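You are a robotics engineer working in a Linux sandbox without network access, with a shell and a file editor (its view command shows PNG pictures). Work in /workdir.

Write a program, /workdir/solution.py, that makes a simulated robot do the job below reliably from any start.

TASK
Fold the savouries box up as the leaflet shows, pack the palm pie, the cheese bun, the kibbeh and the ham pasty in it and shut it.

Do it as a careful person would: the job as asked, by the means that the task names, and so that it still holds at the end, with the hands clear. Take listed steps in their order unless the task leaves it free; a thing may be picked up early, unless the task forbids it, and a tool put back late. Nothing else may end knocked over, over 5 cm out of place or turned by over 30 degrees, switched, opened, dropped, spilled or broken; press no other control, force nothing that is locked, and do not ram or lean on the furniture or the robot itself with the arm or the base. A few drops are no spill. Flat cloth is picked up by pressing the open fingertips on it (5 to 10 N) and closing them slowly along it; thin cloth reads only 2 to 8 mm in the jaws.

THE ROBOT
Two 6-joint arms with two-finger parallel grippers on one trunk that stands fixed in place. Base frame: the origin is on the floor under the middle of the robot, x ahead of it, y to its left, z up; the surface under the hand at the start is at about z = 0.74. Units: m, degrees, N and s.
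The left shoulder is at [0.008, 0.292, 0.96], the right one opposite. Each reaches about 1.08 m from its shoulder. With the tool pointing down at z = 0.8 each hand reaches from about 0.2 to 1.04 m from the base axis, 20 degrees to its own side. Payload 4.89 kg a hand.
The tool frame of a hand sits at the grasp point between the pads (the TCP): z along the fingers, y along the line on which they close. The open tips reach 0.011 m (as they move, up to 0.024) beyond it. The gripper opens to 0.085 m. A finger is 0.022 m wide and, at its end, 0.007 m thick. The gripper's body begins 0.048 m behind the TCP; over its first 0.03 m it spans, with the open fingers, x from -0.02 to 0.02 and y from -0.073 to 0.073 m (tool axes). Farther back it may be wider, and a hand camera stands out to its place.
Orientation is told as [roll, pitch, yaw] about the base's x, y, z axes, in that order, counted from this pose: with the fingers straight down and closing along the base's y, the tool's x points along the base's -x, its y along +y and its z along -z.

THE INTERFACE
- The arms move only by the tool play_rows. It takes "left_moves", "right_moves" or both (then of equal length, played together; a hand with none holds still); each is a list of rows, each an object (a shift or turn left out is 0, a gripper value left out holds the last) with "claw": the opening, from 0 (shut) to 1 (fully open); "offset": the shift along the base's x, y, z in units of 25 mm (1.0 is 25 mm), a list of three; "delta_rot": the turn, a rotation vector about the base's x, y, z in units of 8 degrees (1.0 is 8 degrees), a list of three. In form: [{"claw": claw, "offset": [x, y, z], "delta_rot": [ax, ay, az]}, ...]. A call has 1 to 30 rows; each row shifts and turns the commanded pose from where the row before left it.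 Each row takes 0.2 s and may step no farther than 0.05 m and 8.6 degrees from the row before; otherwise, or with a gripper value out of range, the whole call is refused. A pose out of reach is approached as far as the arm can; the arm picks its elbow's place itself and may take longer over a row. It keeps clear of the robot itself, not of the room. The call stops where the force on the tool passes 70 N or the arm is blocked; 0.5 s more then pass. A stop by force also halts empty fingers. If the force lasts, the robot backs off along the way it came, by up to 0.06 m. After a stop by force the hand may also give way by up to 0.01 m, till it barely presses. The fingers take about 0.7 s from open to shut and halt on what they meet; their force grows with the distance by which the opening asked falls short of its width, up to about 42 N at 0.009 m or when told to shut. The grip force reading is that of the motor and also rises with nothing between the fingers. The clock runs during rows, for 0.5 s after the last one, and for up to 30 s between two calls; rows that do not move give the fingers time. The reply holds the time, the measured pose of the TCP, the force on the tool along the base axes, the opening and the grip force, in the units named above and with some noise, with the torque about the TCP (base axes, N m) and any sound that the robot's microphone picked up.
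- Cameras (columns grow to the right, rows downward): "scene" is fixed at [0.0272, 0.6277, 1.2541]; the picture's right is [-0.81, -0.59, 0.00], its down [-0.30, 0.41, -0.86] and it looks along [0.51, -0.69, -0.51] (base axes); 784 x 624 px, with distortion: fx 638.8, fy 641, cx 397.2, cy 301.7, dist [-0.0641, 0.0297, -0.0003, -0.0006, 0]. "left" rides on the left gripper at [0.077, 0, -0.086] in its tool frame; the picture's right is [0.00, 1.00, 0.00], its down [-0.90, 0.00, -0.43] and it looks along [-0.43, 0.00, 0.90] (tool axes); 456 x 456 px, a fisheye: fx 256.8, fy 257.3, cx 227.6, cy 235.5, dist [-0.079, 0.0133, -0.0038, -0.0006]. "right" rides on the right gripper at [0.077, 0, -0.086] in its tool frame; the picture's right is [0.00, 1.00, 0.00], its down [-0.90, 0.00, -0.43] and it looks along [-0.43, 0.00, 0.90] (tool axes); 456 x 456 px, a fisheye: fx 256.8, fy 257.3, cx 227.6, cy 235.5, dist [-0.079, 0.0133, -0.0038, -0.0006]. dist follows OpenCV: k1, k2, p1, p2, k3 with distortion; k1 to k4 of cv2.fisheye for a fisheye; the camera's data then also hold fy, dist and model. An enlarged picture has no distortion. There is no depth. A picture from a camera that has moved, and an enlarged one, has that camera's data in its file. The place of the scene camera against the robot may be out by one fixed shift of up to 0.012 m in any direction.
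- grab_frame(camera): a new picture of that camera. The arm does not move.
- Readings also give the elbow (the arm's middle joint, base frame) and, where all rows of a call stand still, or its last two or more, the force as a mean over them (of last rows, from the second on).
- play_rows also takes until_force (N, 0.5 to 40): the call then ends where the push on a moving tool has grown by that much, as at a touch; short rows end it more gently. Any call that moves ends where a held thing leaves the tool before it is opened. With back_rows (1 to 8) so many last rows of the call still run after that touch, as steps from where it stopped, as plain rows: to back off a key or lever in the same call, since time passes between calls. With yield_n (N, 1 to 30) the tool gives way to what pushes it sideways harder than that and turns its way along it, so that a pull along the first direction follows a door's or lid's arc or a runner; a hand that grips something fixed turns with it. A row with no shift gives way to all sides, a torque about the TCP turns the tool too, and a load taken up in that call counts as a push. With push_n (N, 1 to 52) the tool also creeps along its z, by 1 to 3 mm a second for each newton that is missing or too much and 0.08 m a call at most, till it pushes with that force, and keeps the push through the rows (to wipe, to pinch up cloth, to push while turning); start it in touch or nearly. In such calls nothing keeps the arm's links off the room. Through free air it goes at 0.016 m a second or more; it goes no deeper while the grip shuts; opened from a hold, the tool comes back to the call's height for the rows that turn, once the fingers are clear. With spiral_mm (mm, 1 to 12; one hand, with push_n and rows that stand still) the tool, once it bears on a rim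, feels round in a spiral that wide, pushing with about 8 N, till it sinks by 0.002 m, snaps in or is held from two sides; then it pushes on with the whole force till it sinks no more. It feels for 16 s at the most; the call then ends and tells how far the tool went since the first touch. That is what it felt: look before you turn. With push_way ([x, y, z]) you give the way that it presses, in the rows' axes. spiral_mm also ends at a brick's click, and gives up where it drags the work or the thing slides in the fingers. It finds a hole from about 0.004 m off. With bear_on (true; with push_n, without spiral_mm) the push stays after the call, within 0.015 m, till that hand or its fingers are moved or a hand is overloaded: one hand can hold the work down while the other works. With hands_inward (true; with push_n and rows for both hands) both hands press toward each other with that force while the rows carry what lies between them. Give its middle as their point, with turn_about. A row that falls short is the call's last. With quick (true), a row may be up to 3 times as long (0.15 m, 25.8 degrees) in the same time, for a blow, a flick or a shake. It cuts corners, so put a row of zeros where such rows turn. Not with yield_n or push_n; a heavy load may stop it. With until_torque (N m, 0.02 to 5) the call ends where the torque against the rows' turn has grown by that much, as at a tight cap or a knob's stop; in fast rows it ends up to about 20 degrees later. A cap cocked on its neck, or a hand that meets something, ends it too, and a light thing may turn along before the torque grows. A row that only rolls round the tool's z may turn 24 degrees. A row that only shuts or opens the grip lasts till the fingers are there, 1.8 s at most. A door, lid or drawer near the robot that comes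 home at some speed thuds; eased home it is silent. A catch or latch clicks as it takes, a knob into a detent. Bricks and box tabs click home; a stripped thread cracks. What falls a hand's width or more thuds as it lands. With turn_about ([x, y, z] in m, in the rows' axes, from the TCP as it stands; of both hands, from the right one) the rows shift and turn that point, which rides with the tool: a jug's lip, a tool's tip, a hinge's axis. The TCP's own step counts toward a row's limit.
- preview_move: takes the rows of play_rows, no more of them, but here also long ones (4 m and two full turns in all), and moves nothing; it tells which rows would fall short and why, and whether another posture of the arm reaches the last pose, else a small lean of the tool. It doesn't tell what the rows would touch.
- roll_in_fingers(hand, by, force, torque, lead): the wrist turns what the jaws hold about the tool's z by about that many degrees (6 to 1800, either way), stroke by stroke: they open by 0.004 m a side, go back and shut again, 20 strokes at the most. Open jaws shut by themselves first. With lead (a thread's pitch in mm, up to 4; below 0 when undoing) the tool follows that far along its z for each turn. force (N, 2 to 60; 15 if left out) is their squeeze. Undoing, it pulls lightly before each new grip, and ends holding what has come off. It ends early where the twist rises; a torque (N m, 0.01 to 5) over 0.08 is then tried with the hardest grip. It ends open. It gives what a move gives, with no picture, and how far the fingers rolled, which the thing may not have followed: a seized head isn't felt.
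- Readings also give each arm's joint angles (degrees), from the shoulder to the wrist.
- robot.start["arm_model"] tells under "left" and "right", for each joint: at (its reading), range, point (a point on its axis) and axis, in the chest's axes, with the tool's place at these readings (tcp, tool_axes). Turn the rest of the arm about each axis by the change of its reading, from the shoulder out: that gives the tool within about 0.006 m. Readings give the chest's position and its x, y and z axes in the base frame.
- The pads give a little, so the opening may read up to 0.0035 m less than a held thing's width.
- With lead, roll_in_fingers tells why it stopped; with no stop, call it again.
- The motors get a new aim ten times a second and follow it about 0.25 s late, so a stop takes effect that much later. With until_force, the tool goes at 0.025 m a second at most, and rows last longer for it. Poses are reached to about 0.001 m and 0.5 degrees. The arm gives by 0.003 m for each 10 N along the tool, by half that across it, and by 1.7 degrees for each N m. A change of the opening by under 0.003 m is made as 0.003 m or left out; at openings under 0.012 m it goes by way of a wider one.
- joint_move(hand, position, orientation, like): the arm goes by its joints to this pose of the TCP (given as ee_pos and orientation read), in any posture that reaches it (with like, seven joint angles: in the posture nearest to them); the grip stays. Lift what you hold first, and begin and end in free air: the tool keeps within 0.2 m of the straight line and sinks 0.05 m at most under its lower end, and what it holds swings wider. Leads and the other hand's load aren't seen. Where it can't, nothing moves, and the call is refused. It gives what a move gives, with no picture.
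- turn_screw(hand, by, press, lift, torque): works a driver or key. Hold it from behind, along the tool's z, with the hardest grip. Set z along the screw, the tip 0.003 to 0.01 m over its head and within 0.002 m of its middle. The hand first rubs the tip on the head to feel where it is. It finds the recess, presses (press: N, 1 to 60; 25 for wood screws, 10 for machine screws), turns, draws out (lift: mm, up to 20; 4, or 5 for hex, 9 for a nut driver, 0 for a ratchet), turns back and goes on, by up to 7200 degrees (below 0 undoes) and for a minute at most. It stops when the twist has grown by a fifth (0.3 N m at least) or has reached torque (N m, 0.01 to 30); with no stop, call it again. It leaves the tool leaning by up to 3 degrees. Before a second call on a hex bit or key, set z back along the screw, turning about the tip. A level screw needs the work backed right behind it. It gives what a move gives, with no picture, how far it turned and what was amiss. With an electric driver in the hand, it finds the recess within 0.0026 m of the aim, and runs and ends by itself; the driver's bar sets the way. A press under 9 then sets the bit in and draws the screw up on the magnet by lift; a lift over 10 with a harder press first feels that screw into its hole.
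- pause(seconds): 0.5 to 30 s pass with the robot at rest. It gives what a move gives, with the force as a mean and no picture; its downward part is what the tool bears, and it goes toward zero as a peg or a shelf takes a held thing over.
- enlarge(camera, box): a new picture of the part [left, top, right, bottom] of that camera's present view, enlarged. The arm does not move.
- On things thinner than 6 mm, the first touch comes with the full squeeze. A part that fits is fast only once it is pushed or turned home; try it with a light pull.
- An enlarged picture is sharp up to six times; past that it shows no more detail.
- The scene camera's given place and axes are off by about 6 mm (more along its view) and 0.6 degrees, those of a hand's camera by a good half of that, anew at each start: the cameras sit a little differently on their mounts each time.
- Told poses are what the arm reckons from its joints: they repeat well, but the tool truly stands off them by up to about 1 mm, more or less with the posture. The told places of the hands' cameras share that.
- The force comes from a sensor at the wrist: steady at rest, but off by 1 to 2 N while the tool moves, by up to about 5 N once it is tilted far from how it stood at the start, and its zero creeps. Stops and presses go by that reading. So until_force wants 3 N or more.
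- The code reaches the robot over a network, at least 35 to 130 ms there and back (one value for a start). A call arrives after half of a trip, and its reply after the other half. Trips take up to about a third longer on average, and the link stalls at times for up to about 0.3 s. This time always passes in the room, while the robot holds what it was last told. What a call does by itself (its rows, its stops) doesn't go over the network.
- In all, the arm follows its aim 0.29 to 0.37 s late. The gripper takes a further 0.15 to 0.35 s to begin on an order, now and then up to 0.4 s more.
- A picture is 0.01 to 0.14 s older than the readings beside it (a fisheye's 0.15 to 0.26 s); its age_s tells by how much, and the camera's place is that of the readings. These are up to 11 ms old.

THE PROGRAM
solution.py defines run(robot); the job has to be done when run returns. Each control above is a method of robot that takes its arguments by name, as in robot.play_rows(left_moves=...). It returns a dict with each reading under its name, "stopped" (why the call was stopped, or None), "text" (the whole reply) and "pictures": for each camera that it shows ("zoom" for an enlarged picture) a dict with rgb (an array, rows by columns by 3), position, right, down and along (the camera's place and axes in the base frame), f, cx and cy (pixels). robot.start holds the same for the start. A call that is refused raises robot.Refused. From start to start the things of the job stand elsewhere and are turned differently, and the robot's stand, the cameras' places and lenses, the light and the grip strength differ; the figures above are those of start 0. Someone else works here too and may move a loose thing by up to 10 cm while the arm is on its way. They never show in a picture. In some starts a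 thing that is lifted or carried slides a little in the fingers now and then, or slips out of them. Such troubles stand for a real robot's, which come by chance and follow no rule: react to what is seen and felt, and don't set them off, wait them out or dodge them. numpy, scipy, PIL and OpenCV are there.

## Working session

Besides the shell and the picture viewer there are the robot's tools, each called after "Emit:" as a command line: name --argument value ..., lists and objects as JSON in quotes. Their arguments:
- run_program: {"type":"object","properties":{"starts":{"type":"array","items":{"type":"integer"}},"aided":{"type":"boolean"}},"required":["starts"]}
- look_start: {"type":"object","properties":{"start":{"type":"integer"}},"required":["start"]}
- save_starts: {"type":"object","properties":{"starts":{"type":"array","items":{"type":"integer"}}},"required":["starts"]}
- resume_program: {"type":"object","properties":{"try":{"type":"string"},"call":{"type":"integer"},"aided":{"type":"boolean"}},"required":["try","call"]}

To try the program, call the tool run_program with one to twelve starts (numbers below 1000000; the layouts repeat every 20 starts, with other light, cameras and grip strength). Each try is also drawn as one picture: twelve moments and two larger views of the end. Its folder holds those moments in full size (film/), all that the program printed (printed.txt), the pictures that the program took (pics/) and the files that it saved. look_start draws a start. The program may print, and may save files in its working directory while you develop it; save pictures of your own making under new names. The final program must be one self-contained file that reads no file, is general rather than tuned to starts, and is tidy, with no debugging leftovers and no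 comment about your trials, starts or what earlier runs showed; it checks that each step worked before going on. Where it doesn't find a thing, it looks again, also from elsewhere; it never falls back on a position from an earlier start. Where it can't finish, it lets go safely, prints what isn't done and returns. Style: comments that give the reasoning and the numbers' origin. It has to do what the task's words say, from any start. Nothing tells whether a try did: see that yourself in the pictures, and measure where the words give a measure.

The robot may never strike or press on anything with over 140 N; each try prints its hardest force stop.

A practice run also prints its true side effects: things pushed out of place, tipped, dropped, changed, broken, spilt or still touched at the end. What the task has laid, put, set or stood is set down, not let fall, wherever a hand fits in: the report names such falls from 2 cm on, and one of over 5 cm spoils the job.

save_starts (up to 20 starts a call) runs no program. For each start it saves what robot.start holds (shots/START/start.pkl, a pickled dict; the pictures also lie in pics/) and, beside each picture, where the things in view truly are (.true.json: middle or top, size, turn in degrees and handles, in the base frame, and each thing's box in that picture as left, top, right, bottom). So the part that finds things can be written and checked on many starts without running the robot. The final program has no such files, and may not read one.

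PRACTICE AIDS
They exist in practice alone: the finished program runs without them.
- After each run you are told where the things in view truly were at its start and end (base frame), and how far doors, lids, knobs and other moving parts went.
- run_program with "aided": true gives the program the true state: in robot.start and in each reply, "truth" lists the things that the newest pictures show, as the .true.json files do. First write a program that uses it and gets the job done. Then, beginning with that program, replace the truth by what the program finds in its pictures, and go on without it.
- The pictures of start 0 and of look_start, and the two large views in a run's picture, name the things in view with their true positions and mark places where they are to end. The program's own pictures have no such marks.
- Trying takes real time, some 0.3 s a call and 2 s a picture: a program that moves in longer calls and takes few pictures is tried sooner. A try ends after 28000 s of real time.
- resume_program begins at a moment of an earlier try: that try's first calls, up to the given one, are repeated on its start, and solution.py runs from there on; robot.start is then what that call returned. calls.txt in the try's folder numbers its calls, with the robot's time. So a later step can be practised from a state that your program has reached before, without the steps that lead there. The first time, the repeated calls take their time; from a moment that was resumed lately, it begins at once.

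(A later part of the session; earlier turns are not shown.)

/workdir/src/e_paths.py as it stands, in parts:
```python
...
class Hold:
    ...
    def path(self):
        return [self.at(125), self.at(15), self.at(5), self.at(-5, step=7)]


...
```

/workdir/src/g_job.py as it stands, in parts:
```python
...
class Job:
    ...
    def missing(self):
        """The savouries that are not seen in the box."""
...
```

```bash
cd /workdir && sed -n 360,701p src/g_job.py
```

```text
    @property
    def packer(self):
        return 'right' if self.room.tray.y < self.box.y else 'left'

    def slot_in_box(self, food):
        """A thing's x, y and yaw, mirrored so that the hand's camera points to the robot."""
        x, y, yaw = food.slot
        return (x, y, yaw) if cs(self.box.yaw)[0] > 0 else (-x, y, 180 - yaw)

    def slot(self, food):
        x, y, yaw = self.slot_in_box(food)
        return Box(*self.box.to_world(vec(x, y, 0))[:2], self.box.yaw + yaw)

    def foot(self, place):
        """The height of what lies under a place: the tray, the base of the box or the table."""
        if max(abs(self.room.tray.to_box(place.origin))) < Room.TRAY[0]:
            return Room.TRAY_FLOOR
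        return CARD if max(abs(self.box.to_box(place.origin))) < HALF else 0

    def freedom(self, ways, frame, things):
        """The mm that the packing hand has to spare along these waypoints."""
        spare, things = [], frame.to_box(things)
        for way in ways:
            place = frame.to_world(way.place)
            stretch, twist, _ = arm_posture(self.packer, place, frame.axes @ way.axes)
            over_tray = frame.to_world(hand_corners(way)) + Z * 50  # so only the leaflet counts
            spare += [hand_gap(things, way), self.room.clearance(over_tray).min(),
                      limb_room(place, stretch, twist)]
        return min(spare)

    def find(self, food):
        """Look for a savoury over the tray, then over the box, then on either side of the box."""
        tray, box = self.room.tray.origin, self.box.origin
        for middle, height in ((tray, 150), (box, 200), ((tray + box) / 2, OVER_LID),
                               (box - X * 130, OVER_LID), (box + X * 130, OVER_LID)):
            x, y, _ = middle + X * 15
            self.arms.move({self.packer: [Way(above=OVER_LID)]}, WORLD)
            with suppress(Trouble):  # a view from short of the aim is as good
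                self.arms.move({self.packer: [Way(vec(x, y, z), tool(-X), OPEN)
                                              for z in (OVER_LID, height)]}, WORLD)
            view, = self.look(self.packer)
            place = find_food(view, food, CARD, self.room)
            if place:
                return place, view
        raise Trouble(f'the {food.name} is not to be seen')

    def grip_frame(self, food, place, view):
        """Turn the frame of a savoury so that its -x is the best side for the hand's camera."""
        def worth(frame):
            swing = abs(wrap(frame.yaw - self.slot(food).yaw))
            return min(self.freedom(ways, frame, things), 14) - 0.02 * swing

        mask, level = colour_mask(view, *[other.colour for other in FOODS]), CELLS + Z * 17
        others = level[without_specks(view.at(mask, view.project(level)) > 0.5, 3) > 0]
        own = vec(food.length, food.width) / 2 + 6
        others = others[np.sum((place.to_box(others)[:, :2] / own) ** 2, 1) > 1]
        things = np.vstack([others, upright_points(self.box)])
        ways = [tip_at(Z * z, tool(-X), food.width + 12) for z in (12, 50, 100)]
        turns = range(0, 360, 15 if food.round else 180)
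        return max((replace(place, yaw=place.yaw + angle) for angle in turns), key=worth)

    def lower_round(self, food, frame, wide):
        """Feel with the open fingertips for what the savoury lies on, then rise to grip it."""
        hand, near = self.packer, self.foot(frame) + 3
        self.arms.move({hand: [tip_at(Z * 45, tool(-X), wide),
                               tip_at(Z * near, tool(-X), wide, step=9)]}, frame)
        self.arms.settle()
        free = self.arms.force(hand, frame)[2]
        for _ in range(5):
            self.arms.move({hand: [Way(by=-Z * 2.2)]}, frame)
            self.arms.settle()
            push = self.arms.force(hand, frame)[2] - free
            if push > 2:
                break
        sink = tip_depth(food.touch) - tip_depth(wide)  # the fingertips swing down as they close
        self.arms.move({hand: [Way(by=Z * (push * GIVE + sink + food.grip))]}, frame)

    def close_gently(self, food):
        """Close till the grip holds, with much less than the 7 N that dent."""
        width = food.touch
        for _ in range(6):
            # The gripper makes no change under 3 mm, so each try starts from a little wider.
            self.arms.move({self.packer: [Way(width=width + 4), Way(rows=3),
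                                          Way(width=width), Way()]}, WORLD)
            self.arms.settle()  # a running motor reads high
            squeeze = self.arms.squeeze(self.packer)
            if food.squeeze <= squeeze <= 5:
                return
            width += 0.5 if squeeze > 5 else -0.5  # the firmest takes 4.7 N a millimetre
        raise Trouble(f'the fingers did not meet the {food.name}')

    def pick(self, food, place, view):
        hand, wide = self.packer, food.width + 12
        for _ in range(4):
            # Someone may move it while the arm is on its way, so the last look is from just above.
            frame = self.grip_frame(food, place, view)
            ways = [tip_at(Z * z, tool(-X), wide) for z in (self.arms.tip(hand, frame)[2], 60)]
            self.arms.move({hand: ways}, frame)
            view, = self.look(hand)
            place = find_food(view, food, self.foot(frame), self.room)
            if not place:
                place, view = self.find(food)
            elif np.linalg.norm(place.origin - frame.origin) < 6:
                break
        else:
            raise Trouble(f'the {food.name} does not stay in view')
        twist = 0 if food.round else wrap(2 * (place.yaw - frame.yaw)) / 2
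        frame = replace(place, yaw=frame.yaw + twist)
        self.lower_round(food, frame, wide)
        self.close_gently(food)
        self.arms.loaded, self.picked = hand, (food, frame)

    def route(self, food, goal):
        """Waypoints that carry a savoury low, round the lid if need be, and up over the wall."""
        def through(*corners):
            corners = [self.box.to_box(place) * (1, 1, 0), *corners, self.box.to_box(goal.origin)]
            points = np.vstack([np.linspace(a, b, 2 + int(np.linalg.norm(b - a) / 18))
                                for a, b in zip(corners, corners[1:])])
            heights = np.interp(abs(points).max(1), (130, 170), (OVER_WALL, OVER_TRAY))
            yaws = yaw - self.box.yaw + np.linspace(0, wrap(goal.yaw - yaw), len(points))
            return [tip_at(point + Z * z, tool(turn(Z, angle) @ -X), food.touch, step=18)
                    for point, z, angle in zip(points, heights, yaws)]

        def worth(ways):
            return min(self.freedom(ways, self.box, things), 15) - len(ways) / 9

        place, axes = self.arms.aims[self.packer]
        yaw, things = heading(-axes[:, 0]), upright_points(self.box)
        routes = [through()]
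        # At x = 190 the hand passes beside the lid however it is turned, at y = 350 behind it.
        for x, y in product((-190, 190), (-30, 50)):
            routes += [through(vec(x, y, 0)), through(vec(x, 350, 0), vec(x, y, 0))]
        return max(routes, key=worth)

    def carry(self, food):
        """Bring the held savoury over its slot, and give how far it has slid along the pads.

        If it has slipped out on the way, the hand is marked as free.
        """
        hand = self.packer
        self.arms.move({hand: self.route(food, self.slot(food))}, self.box)
        view = self.see()[hand]
        tip, (_, axes) = self.arms.tip(hand, WORLD), self.arms.pose(hand)
        held = find_food(view, food, tip[2] - food.grip, self.room)
        if held and np.linalg.norm((WORLD.to_world(tip) - held.origin)[:2]) < 18:
            slid = (WORLD.to_world(tip) - held.origin)[:2] @ axes[:2, 0]
            return slid if abs(slid) > 6 else 0  # the pads hide some of it, which shifts it by 4
        if self.arms.squeeze(hand) < 0.6:
            self.arms.loaded = None
        return 0

    def set_down(self, food, place, slid=0):
        """Lower the held savoury till its foot touches, open the fingers a little and rise."""
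        def at(z, step):
            return tip_at(Z * z - X * slid, tool(-X), food.touch, step=step)

        # If it slips out now, the fingers must not come down on it.
        hand, squeeze = self.packer, self.arms.squeeze(self.packer)
        self.arms.move({hand: [at(OVER_WALL, 18), at(38, 12)]}, place, stop_at_slip=True)
        if self.arms.squeeze(hand) < 0.5:  # one reading may be noise
            self.arms.settle()
        if self.arms.squeeze(hand) < 0.5 < squeeze - 0.5:
            raise Trouble(f'the grip on the {food.name} has gone slack')
        low = max(self.foot(place) + food.grip, LOWEST_IN_BOX)
        try:
            self.arms.move({hand: [at(25, 12), at(low, 5)]}, place, stop_at_slip=True)
        except Trouble:
            if self.arms.tip(hand, place)[2] > low + 6:  # any lower, it has merely touched down
                raise
        self.arms.loaded = None
        self.arms.move({hand: [Way(width=food.width + 5), Way(rows=4), Way(by=Z * 36, step=9),
                               Way(above=140)]}, WORLD)

    def in_place(self, food, place):
        """The slots are 9 mm apart, but after some tries anywhere near will do."""
        allowed = 9 + 6 * self.attempt
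        return place and np.linalg.norm(place.origin - self.slot(food).origin) < allowed

    def pack(self, food):
        slid = self.carry(food) if self.arms.loaded else 0  # the last try may have been cut short
        if not self.arms.loaded:
            self.park(130)
            place, view = self.find(food)
            if self.in_place(food, place):
                return
            self.pick(food, place, view)
            slid = self.carry(food)
        if not self.arms.loaded:
            raise Trouble(f'the {food.name} slipped out')
        self.set_down(food, self.slot(food), slid)
        if not self.in_place(food, find_food(self.see()[self.packer], food, CARD, self.room)):
            raise Trouble(f'the {food.name} does not lie in its place')

    def missing(self):
        """The savouries that are not seen in the box."""
        self.park()
        view = self.see()[self.hands[FRONT]]
        if self.bend('back wall', 'lid') > 100:  # the lid hides them
            return []
        places = {food: find_food(view, food, CARD, self.room) for food in FOODS}
        return [food for food, place in places.items()
                if not place or max(abs(self.box.to_box(place.origin))) > HALF]

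    # ---- shutting

    def shut(self):
        """Fold the lid down with the wings inside the sides, tucking the flap behind the front."""
        if self.bend('flap') < 25:
            raise Trouble('the flap has lost its crease and would jam')
        for food in self.missing():
            self.pack(food)
        self.park()
        self.move({FRONT: [front_way(-100, 110, 30)]})
        self.see()
        self.lower_lid()
        self.tuck_flap()
        self.press_lid()
        self.arms.settle(3)  # a lid that is not caught takes a moment to spring up
        self.see(SHUT)
        if self.bend('back wall', 'lid') < 170:
            raise Trouble('the lid does not stay shut')

    def lower_lid(self):
        """Stand the back wall up and bend the lid over till the wings have entered the sides."""
        # The front hand stands as a stop, or the back hand would only push the box away.
        self.move({FRONT: [front_way(-92, 45, 30), front_way(-83.5, 42, 30, step=4)],
                   BACK: straddle_path()})
        for lid in (58, 66):
            self.move({BACK: [straddle_way(lid, rows=4), Way()]})
            if self.force(BACK)[2] > 15:  # the crease alone takes less than half of that
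                raise Trouble('a wing caught on a side')

    def tuck_flap(self):
        """Bend the flap in to y = -70, which is inside the inner wall, and lower the lid on."""
        self.move({FRONT: [front_way(-110, 45, 30, step=8), front_way(-112, 85, 0),
                           front_way(-104, 85, 0), Way(), front_way(-85, 68, 0, step=5),
                           front_way(-70, 60, 0, step=4), front_way(-70, 53, 0, step=4)]})
        self.move({BACK: [straddle_way(72, rows=4), straddle_way(77, rows=4),
                          straddle_way(82, 3, rows=4), Way(rows=3), straddle_way(82, 5, rows=2)]})
        self.move({FRONT: [front_way(-70, 59, 0, step=4), front_way(-82, 62, 5, step=4),
                           front_way(-90, 110, 10, step=15)]})
        self.move({BACK: [straddle_way(86, 5, rows=4), Way()]})

    def press_lid(self):
        """The front hand takes the lid over and presses it down to the top of the walls."""
        self.move({FRONT: [front_way(-45, 90, 10), front_way(-45, 61, 10, step=4), Way()]})
        self.move({BACK: [Way(by=vec(0, 10, 5), step=5), Way(by=vec(0, 60, 90))]})
        self.move({FRONT: [front_way(-45, 58, 10, step=3), Way(rows=4)], BACK: park(BACK)})
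        if self.force(FRONT)[2] > 15:
            raise Trouble('something keeps the lid from going down')
        self.move({FRONT: [Way(by=Z * 16, step=4), *park(FRONT)]})

    # ---- the whole

    def steps(self):
        """The steps in the leaflet's order, with the packing before the last of them."""
        def folding(name, hold, lever, peak, least, dwell=0, borne_to=HALF):
            needs = Needs({hold.end: hold.path(), -hold.end: lever.outline(peak)},
                          borne_to=borne_to)
            return Step(name, partial(self.fold, hold, lever, peak, least, dwell), needs,
                        {lever.name: least + 5})

        def side(sx, end):
            # The side gets to about 140. Any further, its ears would be bent back on the base.
            return folding('fold up a side', SIDE_HOLDS[-end], side_lever(sx, end), 156, 60)

        def ears(hold):
            sy = -hold.end
            needs = Needs({hold.end: hold.path(), sy: ear_path(-1, sy) + ear_path(1, sy)})
            return Step('turn in two ears', partial(self.fold_ears, hold), needs,
                        dict.fromkeys([*SIDES, ('ear', -1, sy), ('ear', 1, sy)], 90))

        # The first side has to be folded where the blank lies, so it is the one with most room.
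        sx, end = max(product((-1, 1), (FRONT, BACK)),
                      key=lambda choice: min(self.margin(side(*choice).needs), 20) + 4 * choice[1])
        front = Either([front_needs(X), front_needs(-X)])
        back = Needs({BACK: WALL_HOLD.path(), FRONT: tip_over_path()}, borne_to=200)
        stand = Either([Needs({FRONT: [side_grip_way(x, FRONT, tilt, 19, width=70)
                                       for tilt in (0, 38)]}) for x in (-1, 1)])
        # The box cannot be slid once packing has begun, so that and shutting share one place.
        packing = [tip_at((x, y, z), tool(turn(Z, yaw) @ -X), 60)
                   for x, y, yaw in map(self.slot_in_box, FOODS) for z in (12, 140)]
        last = Needs({FRONT: [front_way(-110, 45, 30), front_way(-70, 53, 0), *park(FRONT, 130)],
                      BACK: [*straddle_path(), straddle_way(86)]},
                     {FRONT if self.hands[FRONT] == self.packer else BACK: packing})
        # Wings and flap are creased with the box tipped onto its lid, which can then be held down.
        # The wings must stay past upright to enter the sides. The flap must stay well short of it:
        # its spring against the inner wall is what keeps the lid shut.
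        return [side(sx, end), side(-sx, BACK), ears(SIDE_HOLDS[FRONT]), ears(BACK_HOLD),
                Step('lock the front wall', self.lock_front, front, LOCKED),
                Step('fold up the back wall', self.fold_back, back, ON_LID),
                folding('crease a wing', LID_HOLD, wing_lever(-1), 176, 91, 12, 260),
                folding('crease a wing', LID_HOLD, wing_lever(1), 176, 91, 12, 260),
                folding('crease the flap', LID_HOLD, FLAP_LEVER, 100, 36, 0, 280),
                Step('stand the box up', partial(self.tip_to, 0), stand, ON_LID),
                *[Step(f'pack the {food.name}', partial(self.pack, food), last) for food in FOODS],
                Step('shut the lid', self.shut, last, SHUT)]

    def work(self, steps):
        """Do the steps in order, taking each off the list when it is done."""
        while steps:
            for self.attempt in range(ATTEMPTS):
                try:
                    if self.attempt and not self.arms.loaded:  # a savoury is never lifted high
                        self.back_off()
                        self.park()
                        self.see(steps[0].bends, likely=False)
                    self.make_room([step.needs for step in steps])
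                    steps[0].do()
                    break
                except Trouble as trouble:
                    print(f'{steps[0].name}: {trouble}')
            else:
                return
            steps.pop(0)

    def give_up(self):
        """Put back what is in the hand and leave the hands clear."""
        try:
            if self.arms.loaded:
                self.arms.move({self.packer: self.route(*self.picked)}, self.box)
                self.set_down(*self.picked)
            self.back_off()
        except Trouble as trouble:
            print(f'The hands may not be clear: {trouble}')


def run(robot):
    job = Job(robot)
    try:
        job.survey()
    except Trouble as trouble:
        print(f'Nothing is done: {trouble}')
        return
    steps = job.steps()
    job.work(steps)
    if steps:
        job.give_up()
        print('Not done: ' + ', '.join(step.name for step in steps))
    else:
        print('The box is folded, packed and shut.')
```

Emit:
run_program --starts '[100,103,105,107,111,114,115,119]' --aided false

```text
start 100: the program ran to its end; ended at 613 s after 352 calls; force stops 0; side effects: none; picture: runs/064_start100/film.png
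truly, at the start (base frame, m): savouries box middle [0.471, -0.036, 0.741], turned 25.0 degrees; palm pie middle [0.383, -0.283, 0.758], turned -98.0 degrees; savouries box inside top [0.47, -0.034, 0.743], turned 25.0 degrees; cheese bun middle [0.372, -0.365, 0.758], turned -98.0 degrees; kibbeh middle [0.466, -0.294, 0.758], turned -18.0 degrees; ham pasty middle [0.455, -0.376, 0.755], turned 2.0 degrees; small baking tray middle [0.419, -0.33, 0.744], turned -98.0 degrees; savouries box right side middle [0.569, 0.01, 0.741], turned to -0.0 degrees (shut 90.0, open 0.0); savouries box right front ear middle [0.614, -0.087, 0.741], turned to -0.0 degrees (shut 90.0, open 0.0); savouries box right back ear middle [0.523, 0.108, 0.741], turned to 0.0 degrees (shut 90.0, open 0.0); savouries box leaflet middle [0.808, -0.028, 0.873], turned -94.0 degrees; savouries box front wall middle [0.517, -0.134, 0.741], turned to -0.0 degrees (shut 90.0, open 0.0); savouries box back wall middle [0.425, 0.062, 0.741], turned to -0.0 degrees (shut 90.0, open 0.0); savouries box wall top middle [0.53, -0.161, 0.741], turned to -0.0 degrees (shut 90.0, open 0.0); savouries box inner wall middle [0.542, -0.187, 0.741], turned to -0.0 degrees (shut 90.0, open 0.0); savouries box left side middle [0.373, -0.082, 0.741], turned to -0.0 degrees (shut 90.0, open 0.0)
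truly, at the end (base frame, m): savouries box wall top middle [0.478, -0.108, 0.794], turned to 92.1 degrees (shut 90.0, open 0.0); savouries box front wall middle [0.478, -0.111, 0.768], turned to 89.5 degrees (shut 90.0, open 0.0); savouries box lid flap middle [0.478, -0.1, 0.773], turned to 87.4 degrees (shut 90.0, open 0.0); savouries box inner wall middle [0.478, -0.104, 0.768], turned to 87.1 degrees (shut 90.0, open 0.0); savouries box lid middle [0.478, -0.022, 0.794], turned to 92.3 degrees (shut 90.0, open 0.0); savouries box left lid wing middle [0.403, -0.026, 0.774], turned to 96.6 degrees (shut 90.0, open 0.0); savouries box right side middle [0.559, -0.029, 0.768], turned to 89.4 degrees (shut 90.0, open 0.0); savouries box left side middle [0.396, -0.03, 0.768], turned to 89.9 degrees (shut 90.0, open 0.0); savouries box back wall middle [0.477, 0.053, 0.768], turned to 87.6 degrees (shut 90.0, open 0.0); savouries box left back ear middle [0.425, 0.049, 0.768], turned to 89.5 degrees (shut 90.0, open 0.0); small baking tray middle [0.419, -0.33, 0.744], turned -98.0 degrees; savouries box leaflet middle [0.808, -0.028, 0.873], turned -94.0 degrees
truly, parts that move: savouries box right side turns from 90 (shut) to 0 (open) degrees: -0 at the start, -0 to 110 on the way, 89.4 at the end; savouries box right front ear turns from 90 (shut) to 0 (open) degrees: -0 at the start, -0.5 to 157.9 on the way, 89.6 at the end; savouries box right back ear turns from 90 (shut) to 0 (open) degrees: 0 at the start, -0.5 to 112.4 on the way, 89.5 at the end; savouries box front wall turns from 90 (shut) to 0 (open) degrees: -0 at the start, -0 to 121.7 on the way, 89.5 at the end; savouries box back wall turns from 90 (shut) to 0 (open) degrees: -0 at the start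, -1.4 to 90.5 on the way, 87.6 at the end; savouries box wall top turns from 90 (shut) to 0 (open) degrees: -0 at the start, -0 to 92.3 on the way, 92.1 at the end; savouries box inner wall turns from 90 (shut) to 0 (open) degrees: -0 at the start, -0 to 108.1 on the way, 87.1 at the end; savouries box left side turns from 90 (shut) to 0 (open) degrees: -0 at the start, -0 to 108.1 on the way, 89.9 at the end
The box is folded, packed and shut.

start 103: the program ran to its end; ended at 622 s after 344 calls; force stops 0; side effects: none; picture: runs/064_start103/film.png
truly, at the start (base frame, m): savouries box middle [0.519, 0.062, 0.741], turned 19.0 degrees; palm pie middle [0.519, -0.287, 0.758], turned -49.0 degrees; savouries box inside top [0.519, 0.063, 0.743], turned 19.0 degrees; cheese bun middle [0.574, -0.35, 0.758], turned -49.0 degrees; kibbeh middle [0.582, -0.231, 0.758], turned 31.0 degrees; ham pasty middle [0.637, -0.294, 0.755], turned 51.0 degrees; savouries box right side middle [0.622, 0.096, 0.741], turned to -0.0 degrees (shut 90.0, open 0.0); savouries box right front ear middle [0.656, -0.005, 0.741], turned to -0.0 degrees (shut 90.0, open 0.0); savouries box front wall middle [0.554, -0.041, 0.741], turned to -0.0 degrees (shut 90.0, open 0.0); savouries box right back ear middle [0.587, 0.198, 0.741], turned to 0.0 degrees (shut 90.0, open 0.0); savouries box leaflet middle [0.846, -0.028, 0.873], turned -87.0 degrees; savouries box wall top middle [0.564, -0.069, 0.741], turned to -0.0 degrees (shut 90.0, open 0.0); savouries box back wall middle [0.485, 0.164, 0.741], turned to -0.0 degrees (shut 90.0, open 0.0); savouries box inner wall middle [0.573, -0.097, 0.741], turned to -0.0 degrees (shut 90.0, open 0.0);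 savouries box left side middle [0.417, 0.027, 0.741], turned to -0.0 degrees (shut 90.0, open 0.0); savouries box left front ear middle [0.451, -0.075, 0.741], turned to -0.0 degrees (shut 90.0, open 0.0)
truly, at the end (base frame, m): savouries box middle [0.523, 0.061, 0.741], turned 17.0 degrees; savouries box wall top middle [0.547, -0.014, 0.795], turned to 90.0 degrees (shut 90.0, open 0.0); savouries box front wall middle [0.548, -0.017, 0.768], turned to 89.5 degrees (shut 90.0, open 0.0); savouries box lid flap middle [0.544, -0.006, 0.772], turned to 87.1 degrees (shut 90.0, open 0.0); savouries box inner wall middle [0.546, -0.011, 0.768], turned to 89.2 degrees (shut 90.0, open 0.0); savouries box lid middle [0.521, 0.067, 0.794], turned to 92.6 degrees (shut 90.0, open 0.0); savouries box left lid wing middle [0.451, 0.042, 0.774], turned to 96.9 degrees (shut 90.0, open 0.0); savouries box left side middle [0.445, 0.036, 0.768], turned to 89.8 degrees (shut 90.0, open 0.0); savouries box right side middle [0.601, 0.085, 0.768], turned to 89.3 degrees (shut 90.0, open 0.0); savouries box back wall middle [0.499, 0.14, 0.768], turned to 87.7 degrees (shut 90.0, open 0.0); small baking tray middle [0.579, -0.291, 0.744], turned -49.0 degrees; savouries box leaflet middle [0.846, -0.028, 0.873], turned -87.0 degrees
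truly, parts that move: savouries box right side turns from 90 (shut) to 0 (open) degrees: -0 at the start, -0 to 109.5 on the way, 89.3 at the end; savouries box right front ear turns from 90 (shut) to 0 (open) degrees: -0 at the start, -0.6 to 157.4 on the way, 89.6 at the end; savouries box front wall turns from 90 (shut) to 0 (open) degrees: -0 at the start, -0 to 120.7 on the way, 89.5 at the end; savouries box right back ear turns from 90 (shut) to 0 (open) degrees: 0 at the start, -0.5 to 109.4 on the way, 89.4 at the end; savouries box wall top turns from 90 (shut) to 0 (open) degrees: -0 at the start, -0 to 90.3 on the way, 90 at the end; savouries box back wall turns from 90 (shut) to 0 (open) degrees: -0 at the start, -1.3 to 90.5 on the way, 87.7 at the end; savouries box inner wall turns from 90 (shut) to 0 (open) degrees: -0 at the start, -0 to 110 on the way, 89.2 at the end; savouries box left side turns from 90 (shut) to 0 (open) degrees: -0 at the start, -0 to 108.1 on the way, 89.8 at the end
The box is folded, packed and shut.

start 105: the program ran to its end; ended at 652 s after 379 calls; force stops 0; side effects: none; picture: runs/064_start105/film.png
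truly, at the start (base frame, m): savouries box middle [0.464, 0.3, 0.741], turned 7.0 degrees; palm pie middle [0.504, -0.085, 0.758], turned 132.0 degrees; savouries box inside top [0.464, 0.302, 0.743], turned 7.0 degrees; cheese bun middle [0.449, -0.022, 0.758], turned 132.0 degrees; kibbeh middle [0.441, -0.141, 0.758], turned -148.0 degrees; ham pasty middle [0.386, -0.079, 0.755], turned -128.0 degrees; savouries box right back ear middle [0.558, 0.42, 0.741], turned to 0.0 degrees (shut 90.0, open 0.0); savouries box right side middle [0.571, 0.313, 0.741], turned to -0.0 degrees (shut 90.0, open 0.0); savouries box right lid wing middle [0.534, 0.525, 0.741], turned to 0.0 degrees (shut 90.0, open 0.0); savouries box back wall middle [0.451, 0.407, 0.741], turned to -0.0 degrees (shut 90.0, open 0.0); small baking tray middle [0.445, -0.082, 0.744], turned 132.0 degrees; savouries box right front ear middle [0.585, 0.207, 0.741], turned to -0.0 degrees (shut 90.0, open 0.0); savouries box lid middle [0.438, 0.51, 0.741], turned to 0.0 degrees (shut 90.0, open 0.0); savouries box leaflet middle [0.814, 0.15, 0.873], turned -82.0 degrees; savouries box front wall middle [0.478, 0.193, 0.741], turned to -0.0 degrees (shut 90.0, open 0.0); savouries box left back ear middle [0.344, 0.393, 0.741], turned to 0.0 degrees (shut 90.0, open 0.0)
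truly, at the end (base frame, m): savouries box wall top middle [0.594, 0.075, 0.794], turned to 92.0 degrees (shut 90.0, open 0.0); savouries box front wall middle [0.595, 0.071, 0.768], turned to 89.5 degrees (shut 90.0, open 0.0); savouries box lid flap middle [0.592, 0.083, 0.772], turned to 87.1 degrees (shut 90.0, open 0.0); savouries box inner wall middle [0.593, 0.078, 0.768], turned to 87.2 degrees (shut 90.0, open 0.0); savouries box lid middle [0.571, 0.157, 0.794], turned to 92.6 degrees (shut 90.0, open 0.0); savouries box left lid wing middle [0.5, 0.134, 0.774], turned to 96.5 degrees (shut 90.0, open 0.0); savouries box right side middle [0.652, 0.172, 0.768], turned to 89.4 degrees (shut 90.0, open 0.0); savouries box left side middle [0.495, 0.129, 0.768], turned to 89.9 degrees (shut 90.0, open 0.0); savouries box back wall middle [0.551, 0.23, 0.768], turned to 87.7 degrees (shut 90.0, open 0.0); savouries box leaflet middle [0.814, 0.15, 0.873], turned -82.0 degrees; small baking tray middle [0.445, -0.081, 0.744], turned 132.0 degrees
truly, parts that move: savouries box right back ear turns from 90 (shut) to 0 (open) degrees: 0 at the start, -0.6 to 114.9 on the way, 89.5 at the end; savouries box right side turns from 90 (shut) to 0 (open) degrees: -0 at the start, -0 to 108.9 on the way, 89.4 at the end; savouries box right lid wing turns from 90 (shut) to 0 (open) degrees: 0 at the start, 0 to 172 on the way, 96.6 at the end; savouries box back wall turns from 90 (shut) to 0 (open) degrees: -0 at the start, -0.3 to 90.5 on the way, 87.7 at the end; savouries box right front ear turns from 90 (shut) to 0 (open) degrees: -0 at the start, -0.6 to 157.7 on the way, 89.6 at the end; savouries box lid turns from 90 (shut) to 0 (open) degrees: 0 at the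 start, -0.5 to 92.6 on the way, 92.6 at the end; savouries box front wall turns from 90 (shut) to 0 (open) degrees: -0 at the start, -0 to 121.5 on the way, 89.5 at the end; savouries box left back ear turns from 90 (shut) to 0 (open) degrees: 0 at the start, -4.3 to 114.3 on the way, 89.5 at the end
The box is folded, packed and shut.

start 107: the program ran to its end; ended at 653 s after 377 calls; force stops 0; side effects: none; picture: runs/064_start107/film.png
truly, at the start (base frame, m): savouries box middle [0.481, 0.281, 0.741], turned -48.0 degrees; palm pie middle [0.556, -0.104, 0.758], turned 170.0 degrees; savouries box inside top [0.482, 0.282, 0.743], turned -48.0 degrees; cheese bun middle [0.473, -0.089, 0.758], turned 170.0 degrees; kibbeh middle [0.541, -0.187, 0.758], turned -110.0 degrees; ham pasty middle [0.459, -0.172, 0.755], turned -90.0 degrees; savouries box right lid wing middle [0.706, 0.352, 0.741], turned to 0.0 degrees (shut 90.0, open 0.0); savouries box right back ear middle [0.633, 0.272, 0.741], turned to 0.0 degrees (shut 90.0, open 0.0); savouries box lid middle [0.638, 0.422, 0.741], turned to 0.0 degrees (shut 90.0, open 0.0); savouries box back wall middle [0.561, 0.353, 0.741], turned to -0.0 degrees (shut 90.0, open 0.0); small baking tray middle [0.507, -0.138, 0.744], turned 170.0 degrees; savouries box lid flap middle [0.711, 0.488, 0.741], turned to 0.0 degrees (shut 90.0, open 0.0); savouries box left lid wing middle [0.575, 0.497, 0.741], turned to 0.0 degrees (shut 90.0, open 0.0); savouries box right side middle [0.553, 0.2, 0.741], turned to -0.0 degrees (shut 90.0, open 0.0); savouries box leaflet middle [0.881, 0.151, 0.873], turned -99.0 degrees; savouries box left back ear middle [0.489, 0.433,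 0.741], turned to 0.0 degrees (shut 90.0, open 0.0)
truly, at the end (base frame, m): savouries box middle [0.482, 0.207, 0.741], turned -4.0 degrees; savouries box wall top middle [0.477, 0.129, 0.794], turned to 92.2 degrees (shut 90.0, open 0.0); savouries box front wall middle [0.476, 0.126, 0.768], turned to 89.5 degrees (shut 90.0, open 0.0); savouries box lid flap middle [0.477, 0.137, 0.77], turned to 86.5 degrees (shut 90.0, open 0.0); savouries box inner wall middle [0.477, 0.133, 0.768], turned to 87.0 degrees (shut 90.0, open 0.0); savouries box lid middle [0.483, 0.214, 0.793], turned to 93.3 degrees (shut 90.0, open 0.0); savouries box left lid wing middle [0.408, 0.217, 0.773], turned to 96.4 degrees (shut 90.0, open 0.0); savouries box left side middle [0.401, 0.213, 0.768], turned to 90.1 degrees (shut 90.0, open 0.0); savouries box right side middle [0.564, 0.201, 0.768], turned to 89.5 degrees (shut 90.0, open 0.0); savouries box back wall middle [0.488, 0.29, 0.768], turned to 87.7 degrees (shut 90.0, open 0.0); savouries box left back ear middle [0.436, 0.289, 0.768], turned to 89.5 degrees (shut 90.0, open 0.0); small baking tray middle [0.507, -0.139, 0.744], turned 170.0 degrees; savouries box leaflet middle [0.881, 0.151, 0.873], turned -99.0 degrees
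truly, parts that move: savouries box right lid wing turns from 90 (shut) to 0 (open) degrees: 0 at the start, 0 to 172 on the way, 96.2 at the end; savouries box right back ear turns from 90 (shut) to 0 (open) degrees: 0 at the start, -0.5 to 115.4 on the way, 89.5 at the end; savouries box lid turns from 90 (shut) to 0 (open) degrees: 0 at the start, -0.6 to 93.3 on the way, 93.3 at the end; savouries box back wall turns from 90 (shut) to 0 (open) degrees: -0 at the start, -1 to 90.5 on the way, 87.7 at the end; savouries box lid flap turns from 90 (shut) to 0 (open) degrees: 0 at the start, 0 to 97.4 on the way, 86.5 at the end; savouries box left lid wing turns from 90 (shut) to 0 (open) degrees: 0 at the start, 0 to 172 on the way, 96.4 at the end; savouries box right side turns from 90 (shut) to 0 (open) degrees: -0 at the start, -0 to 109 on the way, 89.5 at the end; savouries box left back ear turns from 90 (shut) to 0 (open) degrees: 0 at the start, -2.3 to 90.1 on the way, 89.5 at the end
The box is folded, packed and shut.

start 111: the program ran to its end; ended at 749 s after 423 calls; force stops 0; side effects: none; picture: runs/064_start111/film.png
truly, at the start (base frame, m): savouries box middle [0.42, 0.319, 0.741], turned -175.0 degrees; palm pie middle [0.461, -0.141, 0.758], turned -132.0 degrees; savouries box inside top [0.42, 0.317, 0.743], turned -175.0 degrees; cheese bun middle [0.405, -0.203, 0.758], turned -132.0 degrees; kibbeh middle [0.524, -0.197, 0.758], turned -52.0 degrees; ham pasty middle [0.469, -0.259, 0.755], turned -32.0 degrees; small baking tray middle [0.465, -0.201, 0.744], turned -132.0 degrees; savouries box left lid wing middle [0.537, 0.114, 0.741], turned to 0.0 degrees (shut 90.0, open 0.0); savouries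 box left back ear middle [0.537, 0.222, 0.741], turned to 0.0 degrees (shut 90.0, open 0.0); savouries box lid middle [0.44, 0.108, 0.741], turned to 0.0 degrees (shut 90.0, open 0.0); savouries box back wall middle [0.43, 0.211, 0.741], turned to -0.0 degrees (shut 90.0, open 0.0); savouries box lid flap middle [0.449, 0.01, 0.741], turned to 0.0 degrees (shut 90.0, open 0.0); savouries box left side middle [0.527, 0.329, 0.741], turned to -0.0 degrees (shut 90.0, open 0.0); savouries box leaflet middle [0.724, 0.373, 0.873], turned -87.0 degrees; savouries box right lid wing middle [0.343, 0.096, 0.741], turned to 0.0 degrees (shut 90.0, open 0.0); savouries box right back ear middle [0.322, 0.201, 0.741], turned to 0.0 degrees (shut 90.0, open 0.0)
truly, at the end (base frame, m): savouries box middle [0.441, 0.285, 0.741], turned 166.0 degrees; savouries box wall top middle [0.461, 0.361, 0.795], turned to 81.9 degrees (shut 90.0, open 0.0); savouries box front wall middle [0.461, 0.365, 0.768], turned to 89.5 degrees (shut 90.0, open 0.0); savouries box lid flap middle [0.458, 0.353, 0.772], turned to 87.3 degrees (shut 90.0, open 0.0); savouries box inner wall middle [0.46, 0.358, 0.769], turned to 97.2 degrees (shut 90.0, open 0.0); savouries box lid middle [0.439, 0.279, 0.794], turned to 92.4 degrees (shut 90.0, open 0.0); savouries box right side middle [0.362, 0.306, 0.768], turned to 89.3 degrees (shut 90.0, open 0.0); savouries box left side middle [0.52, 0.265, 0.768], turned to 90.1 degrees (shut 90.0, open 0.0); savouries box back wall middle [0.421, 0.205, 0.768], turned to 87.7 degrees (shut 90.0, open 0.0); savouries box leaflet middle [0.724, 0.373, 0.873], turned -87.0 degrees; small baking tray middle [0.465, -0.2, 0.744], turned -132.0 degrees
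truly, parts that move: savouries box left lid wing turns from 90 (shut) to 0 (open) degrees: 0 at the start, 0 to 172 on the way, 96.7 at the end; savouries box left back ear turns from 90 (shut) to 0 (open) degrees: 0 at the start, -0.6 to 114.9 on the way, 89.5 at the end; savouries box lid turns from 90 (shut) to 0 (open) degrees: 0 at the start, -0.4 to 92.4 on the way, 92.4 at the end; savouries box back wall turns from 90 (shut) to 0 (open) degrees: -0 at the start, -1.2 to 90.5 on the way, 87.7 at the end; savouries box lid flap turns from 90 (shut) to 0 (open) degrees: 0 at the start, 0 to 97.2 on the way, 87.3 at the end; savouries box left side turns from 90 (shut) to 0 (open) degrees: -0 at the start, -0 to 109.5 on the way, 90.1 at the end; savouries box right lid wing turns from 90 (shut) to 0 (open) degrees: 0 at the start, 0 to 172 on the way, 96.6 at the end; savouries box right back ear turns from 90 (shut) to 0 (open) degrees: 0 at the start, -0.5 to 115.6 on the way, 89.6 at the end
The box is folded, packed and shut.

start 114: the program ran to its end; ended at 642 s after 365 calls; force stops 0; side effects: none; picture: runs/064_start114/film.png
truly, at the start (base frame, m): savouries box middle [0.506, 0.127, 0.741], turned 35.0 degrees; palm pie middle [0.519, -0.22, 0.758], turned 133.0 degrees; savouries box inside top [0.505, 0.129, 0.743], turned 35.0 degrees; cheese bun middle [0.462, -0.158, 0.758], turned 133.0 degrees; kibbeh middle [0.457, -0.277, 0.758], turned -147.0 degrees; ham pasty middle [0.4, -0.216, 0.755], turned -127.0 degrees; savouries box right side middle [0.594, 0.19, 0.741], turned to -0.0 degrees (shut 90.0, open 0.0); savouries box front wall middle [0.569, 0.039, 0.741], turned to -0.0 degrees (shut 90.0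, open 0.0); savouries box right front ear middle [0.656, 0.102, 0.741], turned to -0.0 degrees (shut 90.0, open 0.0); savouries box wall top middle [0.586, 0.015, 0.741], turned to -0.0 degrees (shut 90.0, open 0.0); savouries box back wall middle [0.443, 0.216, 0.741], turned to -0.0 degrees (shut 90.0, open 0.0); savouries box right back ear middle [0.532, 0.278, 0.741], turned to 0.0 degrees (shut 90.0, open 0.0); savouries box left side middle [0.418, 0.065, 0.741], turned to -0.0 degrees (shut 90.0, open 0.0); savouries box inner wall middle [0.603, -0.009, 0.741], turned to -0.0 degrees (shut 90.0, open 0.0); savouries box left front ear middle [0.48, -0.023, 0.741], turned to -0.0 degrees (shut 90.0, open 0.0); savouries box left back ear middle [0.356, 0.153, 0.741], turned to 0.0 degrees (shut 90.0, open 0.0)
truly, at the end (base frame, m): savouries box wall top middle [0.459, 0.07, 0.795], turned to 88.8 degrees (shut 90.0, open 0.0); savouries box lid flap middle [0.46, 0.079, 0.773], turned to 87.5 degrees (shut 90.0, open 0.0); savouries box front wall middle [0.459, 0.067, 0.768], turned to 89.5 degrees (shut 90.0, open 0.0); savouries box lid middle [0.472, 0.155, 0.795], turned to 92.2 degrees (shut 90.0, open 0.0); savouries box left lid wing middle [0.398, 0.163, 0.774], turned to 96.9 degrees (shut 90.0, open 0.0); savouries box left side middle [0.391, 0.161, 0.768], turned to 90.1 degrees (shut 90.0, open 0.0); savouries box right side middle [0.552, 0.135, 0.768], turned to 89.3 degrees (shut 90.0, open 0.0); savouries box back wall middle [0.484, 0.23, 0.768], turned to 87.6 degrees (shut 90.0, open 0.0); small baking tray middle [0.459, -0.218, 0.744], turned 133.0 degrees; savouries box leaflet middle [0.86, 0.181, 0.873], turned -89.0 degrees
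truly, parts that move: savouries box right side turns from 90 (shut) to 0 (open) degrees: -0 at the start, -0 to 110.8 on the way, 89.3 at the end; savouries box front wall turns from 90 (shut) to 0 (open) degrees: -0 at the start, -0 to 122.5 on the way, 89.5 at the end; savouries box right front ear turns from 90 (shut) to 0 (open) degrees: -0 at the start, -0.5 to 158.2 on the way, 89.6 at the end; savouries box wall top turns from 90 (shut) to 0 (open) degrees: -0 at the start, -0 to 90.2 on the way, 88.8 at the end; savouries box back wall turns from 90 (shut) to 0 (open) degrees: -0 at the start, -0.7 to 90.5 on the way, 87.6 at the end; savouries box right back ear turns from 90 (shut) to 0 (open) degrees: 0 at the start, -0.5 to 113.9 on the way, 89.5 at the end; savouries box left side turns from 90 (shut) to 0 (open) degrees: -0 at the start, -0 to 106.5 on the way, 90.1 at the end; savouries box inner wall turns from 90 (shut) to 0 (open) degrees: -0 at the start, -0 to 116.1 on the way, 90.4 at the end
The box is folded, packed and shut.

start 115: the program ran to its end; ended at 660 s after 377 calls; force stops 0; side effects: none; picture: runs/064_start115/film.png
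truly, at the start (base frame, m): savouries box middle [0.474, 0.21, 0.741], turned 20.0 degrees; palm pie middle [0.648, -0.088, 0.758], turned 159.0 degrees; savouries box inside top [0.474, 0.211, 0.743], turned 20.0 degrees; cheese bun middle [0.57, -0.058, 0.758], turned 159.0 degrees; kibbeh middle [0.619, -0.166, 0.758], turned -121.0 degrees; ham pasty middle [0.541, -0.137, 0.755], turned -101.0 degrees; savouries box leaflet middle [0.805, 0.365, 0.873], turned -107.0 degrees; small baking tray middle [0.594, -0.112, 0.744], turned 159.0 degrees; savouries box right back ear middle [0.54, 0.347, 0.741], turned to 0.0 degrees (shut 90.0, open 0.0); savouries box right side middle [0.576, 0.246, 0.741], turned to -0.0 degrees (shut 90.0, open 0.0); savouries box right front ear middle [0.612, 0.144, 0.741], turned to -0.0 degrees (shut 90.0, open 0.0); savouries box right lid wing middle [0.494, 0.444, 0.741], turned to 0.0 degrees (shut 90.0, open 0.0); savouries box back wall middle [0.438, 0.312, 0.741], turned to -0.0 degrees (shut 90.0, open 0.0); savouries box inner wall middle [0.53, 0.052, 0.741], turned to -0.0 degrees (shut 90.0, open 0.0); savouries box lid middle [0.403, 0.409, 0.741], turned to -0.0 degrees (shut 90.0, open 0.0); savouries box front wall middle [0.51, 0.108, 0.741], turned to -0.0 degrees (shut 90.0, open 0.0)
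truly, at the end (base frame, m): savouries box wall top middle [0.53, 0.07, 0.795], turned to 86.5 degrees (shut 90.0, open 0.0); savouries box front wall middle [0.53, 0.066, 0.768], turned to 89.5 degrees (shut 90.0, open 0.0); savouries box lid flap middle [0.53, 0.078, 0.771], turned to 86.9 degrees (shut 90.0, open 0.0); savouries box inner wall middle [0.53, 0.074, 0.769], turned to 92.7 degrees (shut 90.0, open 0.0); savouries box lid middle [0.531, 0.155, 0.794], turned to 92.9 degrees (shut 90.0, open 0.0); savouries box left lid wing middle [0.456, 0.153, 0.773], turned to 96.8 degrees (shut 90.0, open 0.0); savouries box left side middle [0.449, 0.149, 0.768], turned to 89.9 degrees (shut 90.0, open 0.0); savouries box right side middle [0.612, 0.148, 0.768], turned to 89.4 degrees (shut 90.0, open 0.0); small baking tray middle [0.594, -0.112, 0.744], turned 159.0 degrees; savouries box back wall middle [0.531, 0.231, 0.768], turned to 87.7 degrees (shut 90.0, open 0.0); savouries box leaflet middle [0.805, 0.365, 0.873], turned -107.0 degrees
truly, parts that move: savouries box right back ear turns from 90 (shut) to 0 (open) degrees: 0 at the start, -0.7 to 113.3 on the way, 89.5 at the end; savouries box right side turns from 90 (shut) to 0 (open) degrees: -0 at the start, -0 to 110.3 on the way, 89.4 at the end; savouries box right front ear turns from 90 (shut) to 0 (open) degrees: -0 at the start, -0.6 to 156.8 on the way, 89.6 at the end; savouries box right lid wing turns from 90 (shut) to 0 (open) degrees: 0 at the start, 0 to 171.9 on the way, 96.3 at the end; savouries box back wall turns from 90 (shut) to 0 (open) degrees: -0 at the start, -0.3 to 90.5 on the way, 87.7 at the end; savouries box inner wall turns from 90 (shut) to 0 (open) degrees: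 -0 at the start, -0 to 115.3 on the way, 92.7 at the end; savouries box lid turns from 90 (shut) to 0 (open) degrees: -0 at the start, -0.5 to 92.9 on the way, 92.9 at the end; savouries box front wall turns from 90 (shut) to 0 (open) degrees: -0 at the start, -0 to 121.5 on the way, 89.5 at the end
The box is folded, packed and shut.

start 119: the program ran to its end; ended at 660 s after 374 calls; force stops 0; side effects: none; picture: runs/064_start119/film.png
truly, at the start (base frame, m): savouries box middle [0.381, 0.236, 0.741], turned 19.0 degrees; palm pie middle [0.403, -0.239, 0.758], turned 11.0 degrees; savouries box inside top [0.38, 0.237, 0.743], turned 19.0 degrees; cheese bun middle [0.485, -0.223, 0.758], turned 11.0 degrees; kibbeh middle [0.387, -0.157, 0.758], turned 91.0 degrees; ham pasty middle [0.469, -0.141, 0.755], turned 111.0 degrees; small baking tray middle [0.436, -0.19, 0.744], turned 11.0 degrees; savouries box right front ear middle [0.518, 0.17, 0.741], turned to -0.0 degrees (shut 90.0, open 0.0); savouries box right side middle [0.483, 0.271, 0.741], turned to -0.0 degrees (shut 90.0, open 0.0); savouries box front wall middle [0.416, 0.133, 0.741], turned to -0.0 degrees (shut 90.0, open 0.0); savouries box wall top middle [0.426, 0.105, 0.741], turned to -0.0 degrees (shut 90.0, open 0.0); savouries box inner wall middle [0.436, 0.077, 0.741], turned to -0.0 degrees (shut 90.0, open 0.0); savouries box leaflet middle [0.704, 0.374, 0.873], turned -74.0 degrees; savouries box right back ear middle [0.447, 0.373, 0.741], turned to 0.0 degrees (shut 90.0, open 0.0); savouries box left front ear middle [0.314, 0.098, 0.741], turned to -0.0 degrees (shut 90.0, open 0.0); savouries box back wall middle [0.345, 0.338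, 0.741], turned to -0.0 degrees (shut 90.0, open 0.0)
truly, at the end (base frame, m): savouries box middle [0.549, 0.088, 0.741], turned 25.0 degrees; savouries box wall top middle [0.581, 0.017, 0.794], turned to 93.3 degrees (shut 90.0, open 0.0); savouries box front wall middle [0.583, 0.014, 0.768], turned to 89.5 degrees (shut 90.0, open 0.0); savouries box lid flap middle [0.578, 0.024, 0.771], turned to 86.9 degrees (shut 90.0, open 0.0); savouries box inner wall middle [0.58, 0.02, 0.768], turned to 85.9 degrees (shut 90.0, open 0.0); savouries box lid middle [0.546, 0.094, 0.794], turned to 92.9 degrees (shut 90.0, open 0.0); savouries box left lid wing middle [0.479, 0.061, 0.773], turned to 96.8 degrees (shut 90.0, open 0.0); savouries box right side middle [0.623, 0.122, 0.768], turned to 90.1 degrees (shut 90.0, open 0.0); savouries box left side middle [0.474, 0.054, 0.768], turned to 89.8 degrees (shut 90.0, open 0.0); savouries box back wall middle [0.514, 0.163, 0.768], turned to 87.7 degrees (shut 90.0, open 0.0); savouries box leaflet middle [0.704, 0.374, 0.873], turned -74.0 degrees; small baking tray middle [0.436, -0.19, 0.744], turned 11.0 degrees
truly, parts that move: savouries box right front ear turns from 90 (shut) to 0 (open) degrees: -0 at the start, -0.6 to 158.3 on the way, 89.6 at the end; savouries box right side turns from 90 (shut) to 0 (open) degrees: -0 at the start, -0 to 110.6 on the way, 90.1 at the end; savouries box front wall turns from 90 (shut) to 0 (open) degrees: -0 at the start, -0 to 122.1 on the way, 89.5 at the end; savouries box wall top turns from 90 (shut) to 0 (open) degrees: -0 at the start, -0 to 95 on the way, 93.3 at the end; savouries box inner wall turns from 90 (shut) to 0 (open) degrees: -0 at the start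, -0 to 110.7 on the way, 85.9 at the end; savouries box right back ear turns from 90 (shut) to 0 (open) degrees: 0 at the start, -0.6 to 113.3 on the way, 89.5 at the end; savouries box left front ear turns from 90 (shut) to 0 (open) degrees: -0 at the start, -0.4 to 158.2 on the way, 89.6 at the end; savouries box back wall turns from 90 (shut) to 0 (open) degrees: -0 at the start, -1 to 90.5 on the way, 87.7 at the end
The box is folded, packed and shut.
```

```bash
cd /workdir && cp -r src src_064 && cp solution.py my/solution_064.py && ls runs/064_start100 runs/064_start100/film && ls runs/064_start100/pics | tail -20 && for d in runs/064_*; do echo $d; cat $d/printed.txt; done
```

```text
runs/064_start100:
calls.txt
film
film.png
pics
printed.txt
solution.py

runs/064_start100/film:
00_0s.png
01_38s.png
02_85s.png
03_120s.png
04_178s.png
05_263s.png
06_341s.png
07_392s.png
08_452s.png
09_506s.png
10_563s.png
11_613s.png
355_right.json
355_right.png
358_scene.json
358_scene.png
359_left.json
359_left.png
360_right.json
360_right.png
364_scene.json
364_scene.png
365_left.json
365_left.png
366_right.json
366_right.png
382_scene.json
382_scene.png
383_left.json
383_left.png
384_right.json
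384_right.png
runs/064_start100
The box is folded, packed and shut.
runs/064_start103
The box is folded, packed and shut.
runs/064_start105
The box is folded, packed and shut.
runs/064_start107
The box is folded, packed and shut.
runs/064_start111
The box is folded, packed and shut.
runs/064_start114
The box is folded, packed and shut.
runs/064_start115
The box is folded, packed and shut.
runs/064_start119
The box is folded, packed and shut.
```

View /workdir/runs/064_start100/film.png

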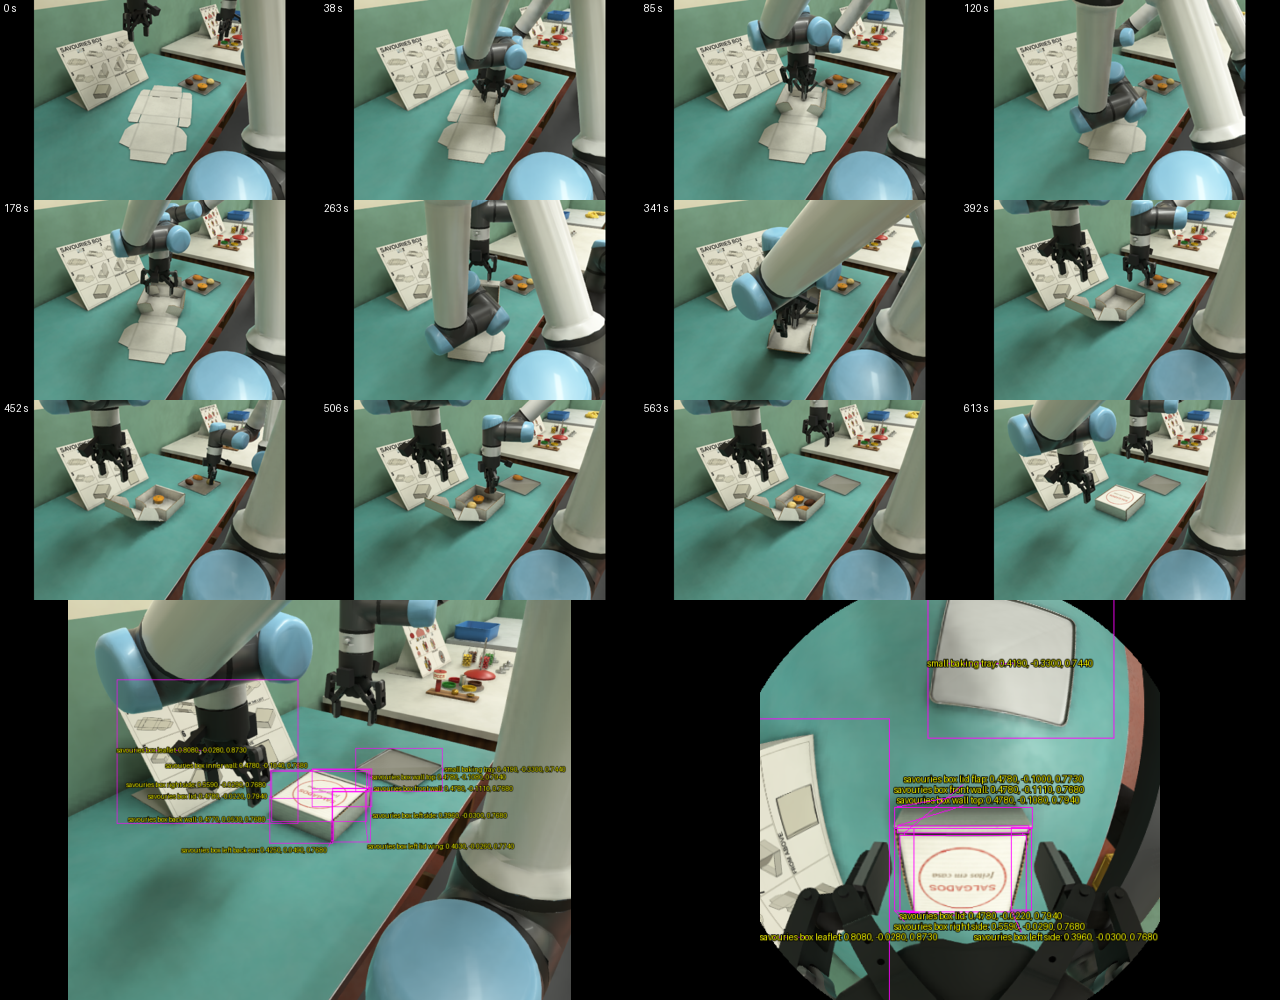

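```bash
cd /workdir && cat > my/check.py <<'EOF'
"""Contact sheet: for each try the hand's view just before shutting and the last scene picture."""
import sys, glob, os, json, re
import numpy as np, cv2
tiles=[]
for d in sorted(sum([glob.glob(f'runs/{r}_start*') for r in sys.argv[1:]],[])):
    pics=sorted(glob.glob(d+'/pics/*.png'), key=lambda p:int(os.path.basename(p).split('_')[0]))
    # the last three looks: missing(), before lower_lid, after shutting
    last=pics[-9:]
    hands=[p for p in last[:3] if 'scene' not in p]
    def colourful(p):
        im=cv2.imread(p); h=cv2.cvtColor(im,cv2.COLOR_BGR2HSV)[100:380,110:350]
        return ((h[...,0]<25)&(h[...,1]>110)&(h[...,2]>80)).sum()
    a=cv2.imread(max(hands,key=colourful))[96:416,68:388]
    b=cv2.imread([p for p in last[-3:] if 'scene' in p][0])
    b=cv2.resize(b[60:560,140:640],(320,320),interpolation=cv2.INTER_AREA)
    t=np.hstack([a,b]); cv2.putText(t,d.split('/')[-1],(5,18),0,0.6,(0,255,255),2)
    tiles.append(t)
while len(tiles)%2: tiles.append(tiles[0]*0)
cv2.imwrite('my/check.png',np.vstack([np.hstack(tiles[i:i+2]) for i in range(0,len(tiles),2)]))
EOF
python3 my/check.py 064
```

```text
(no output)
```

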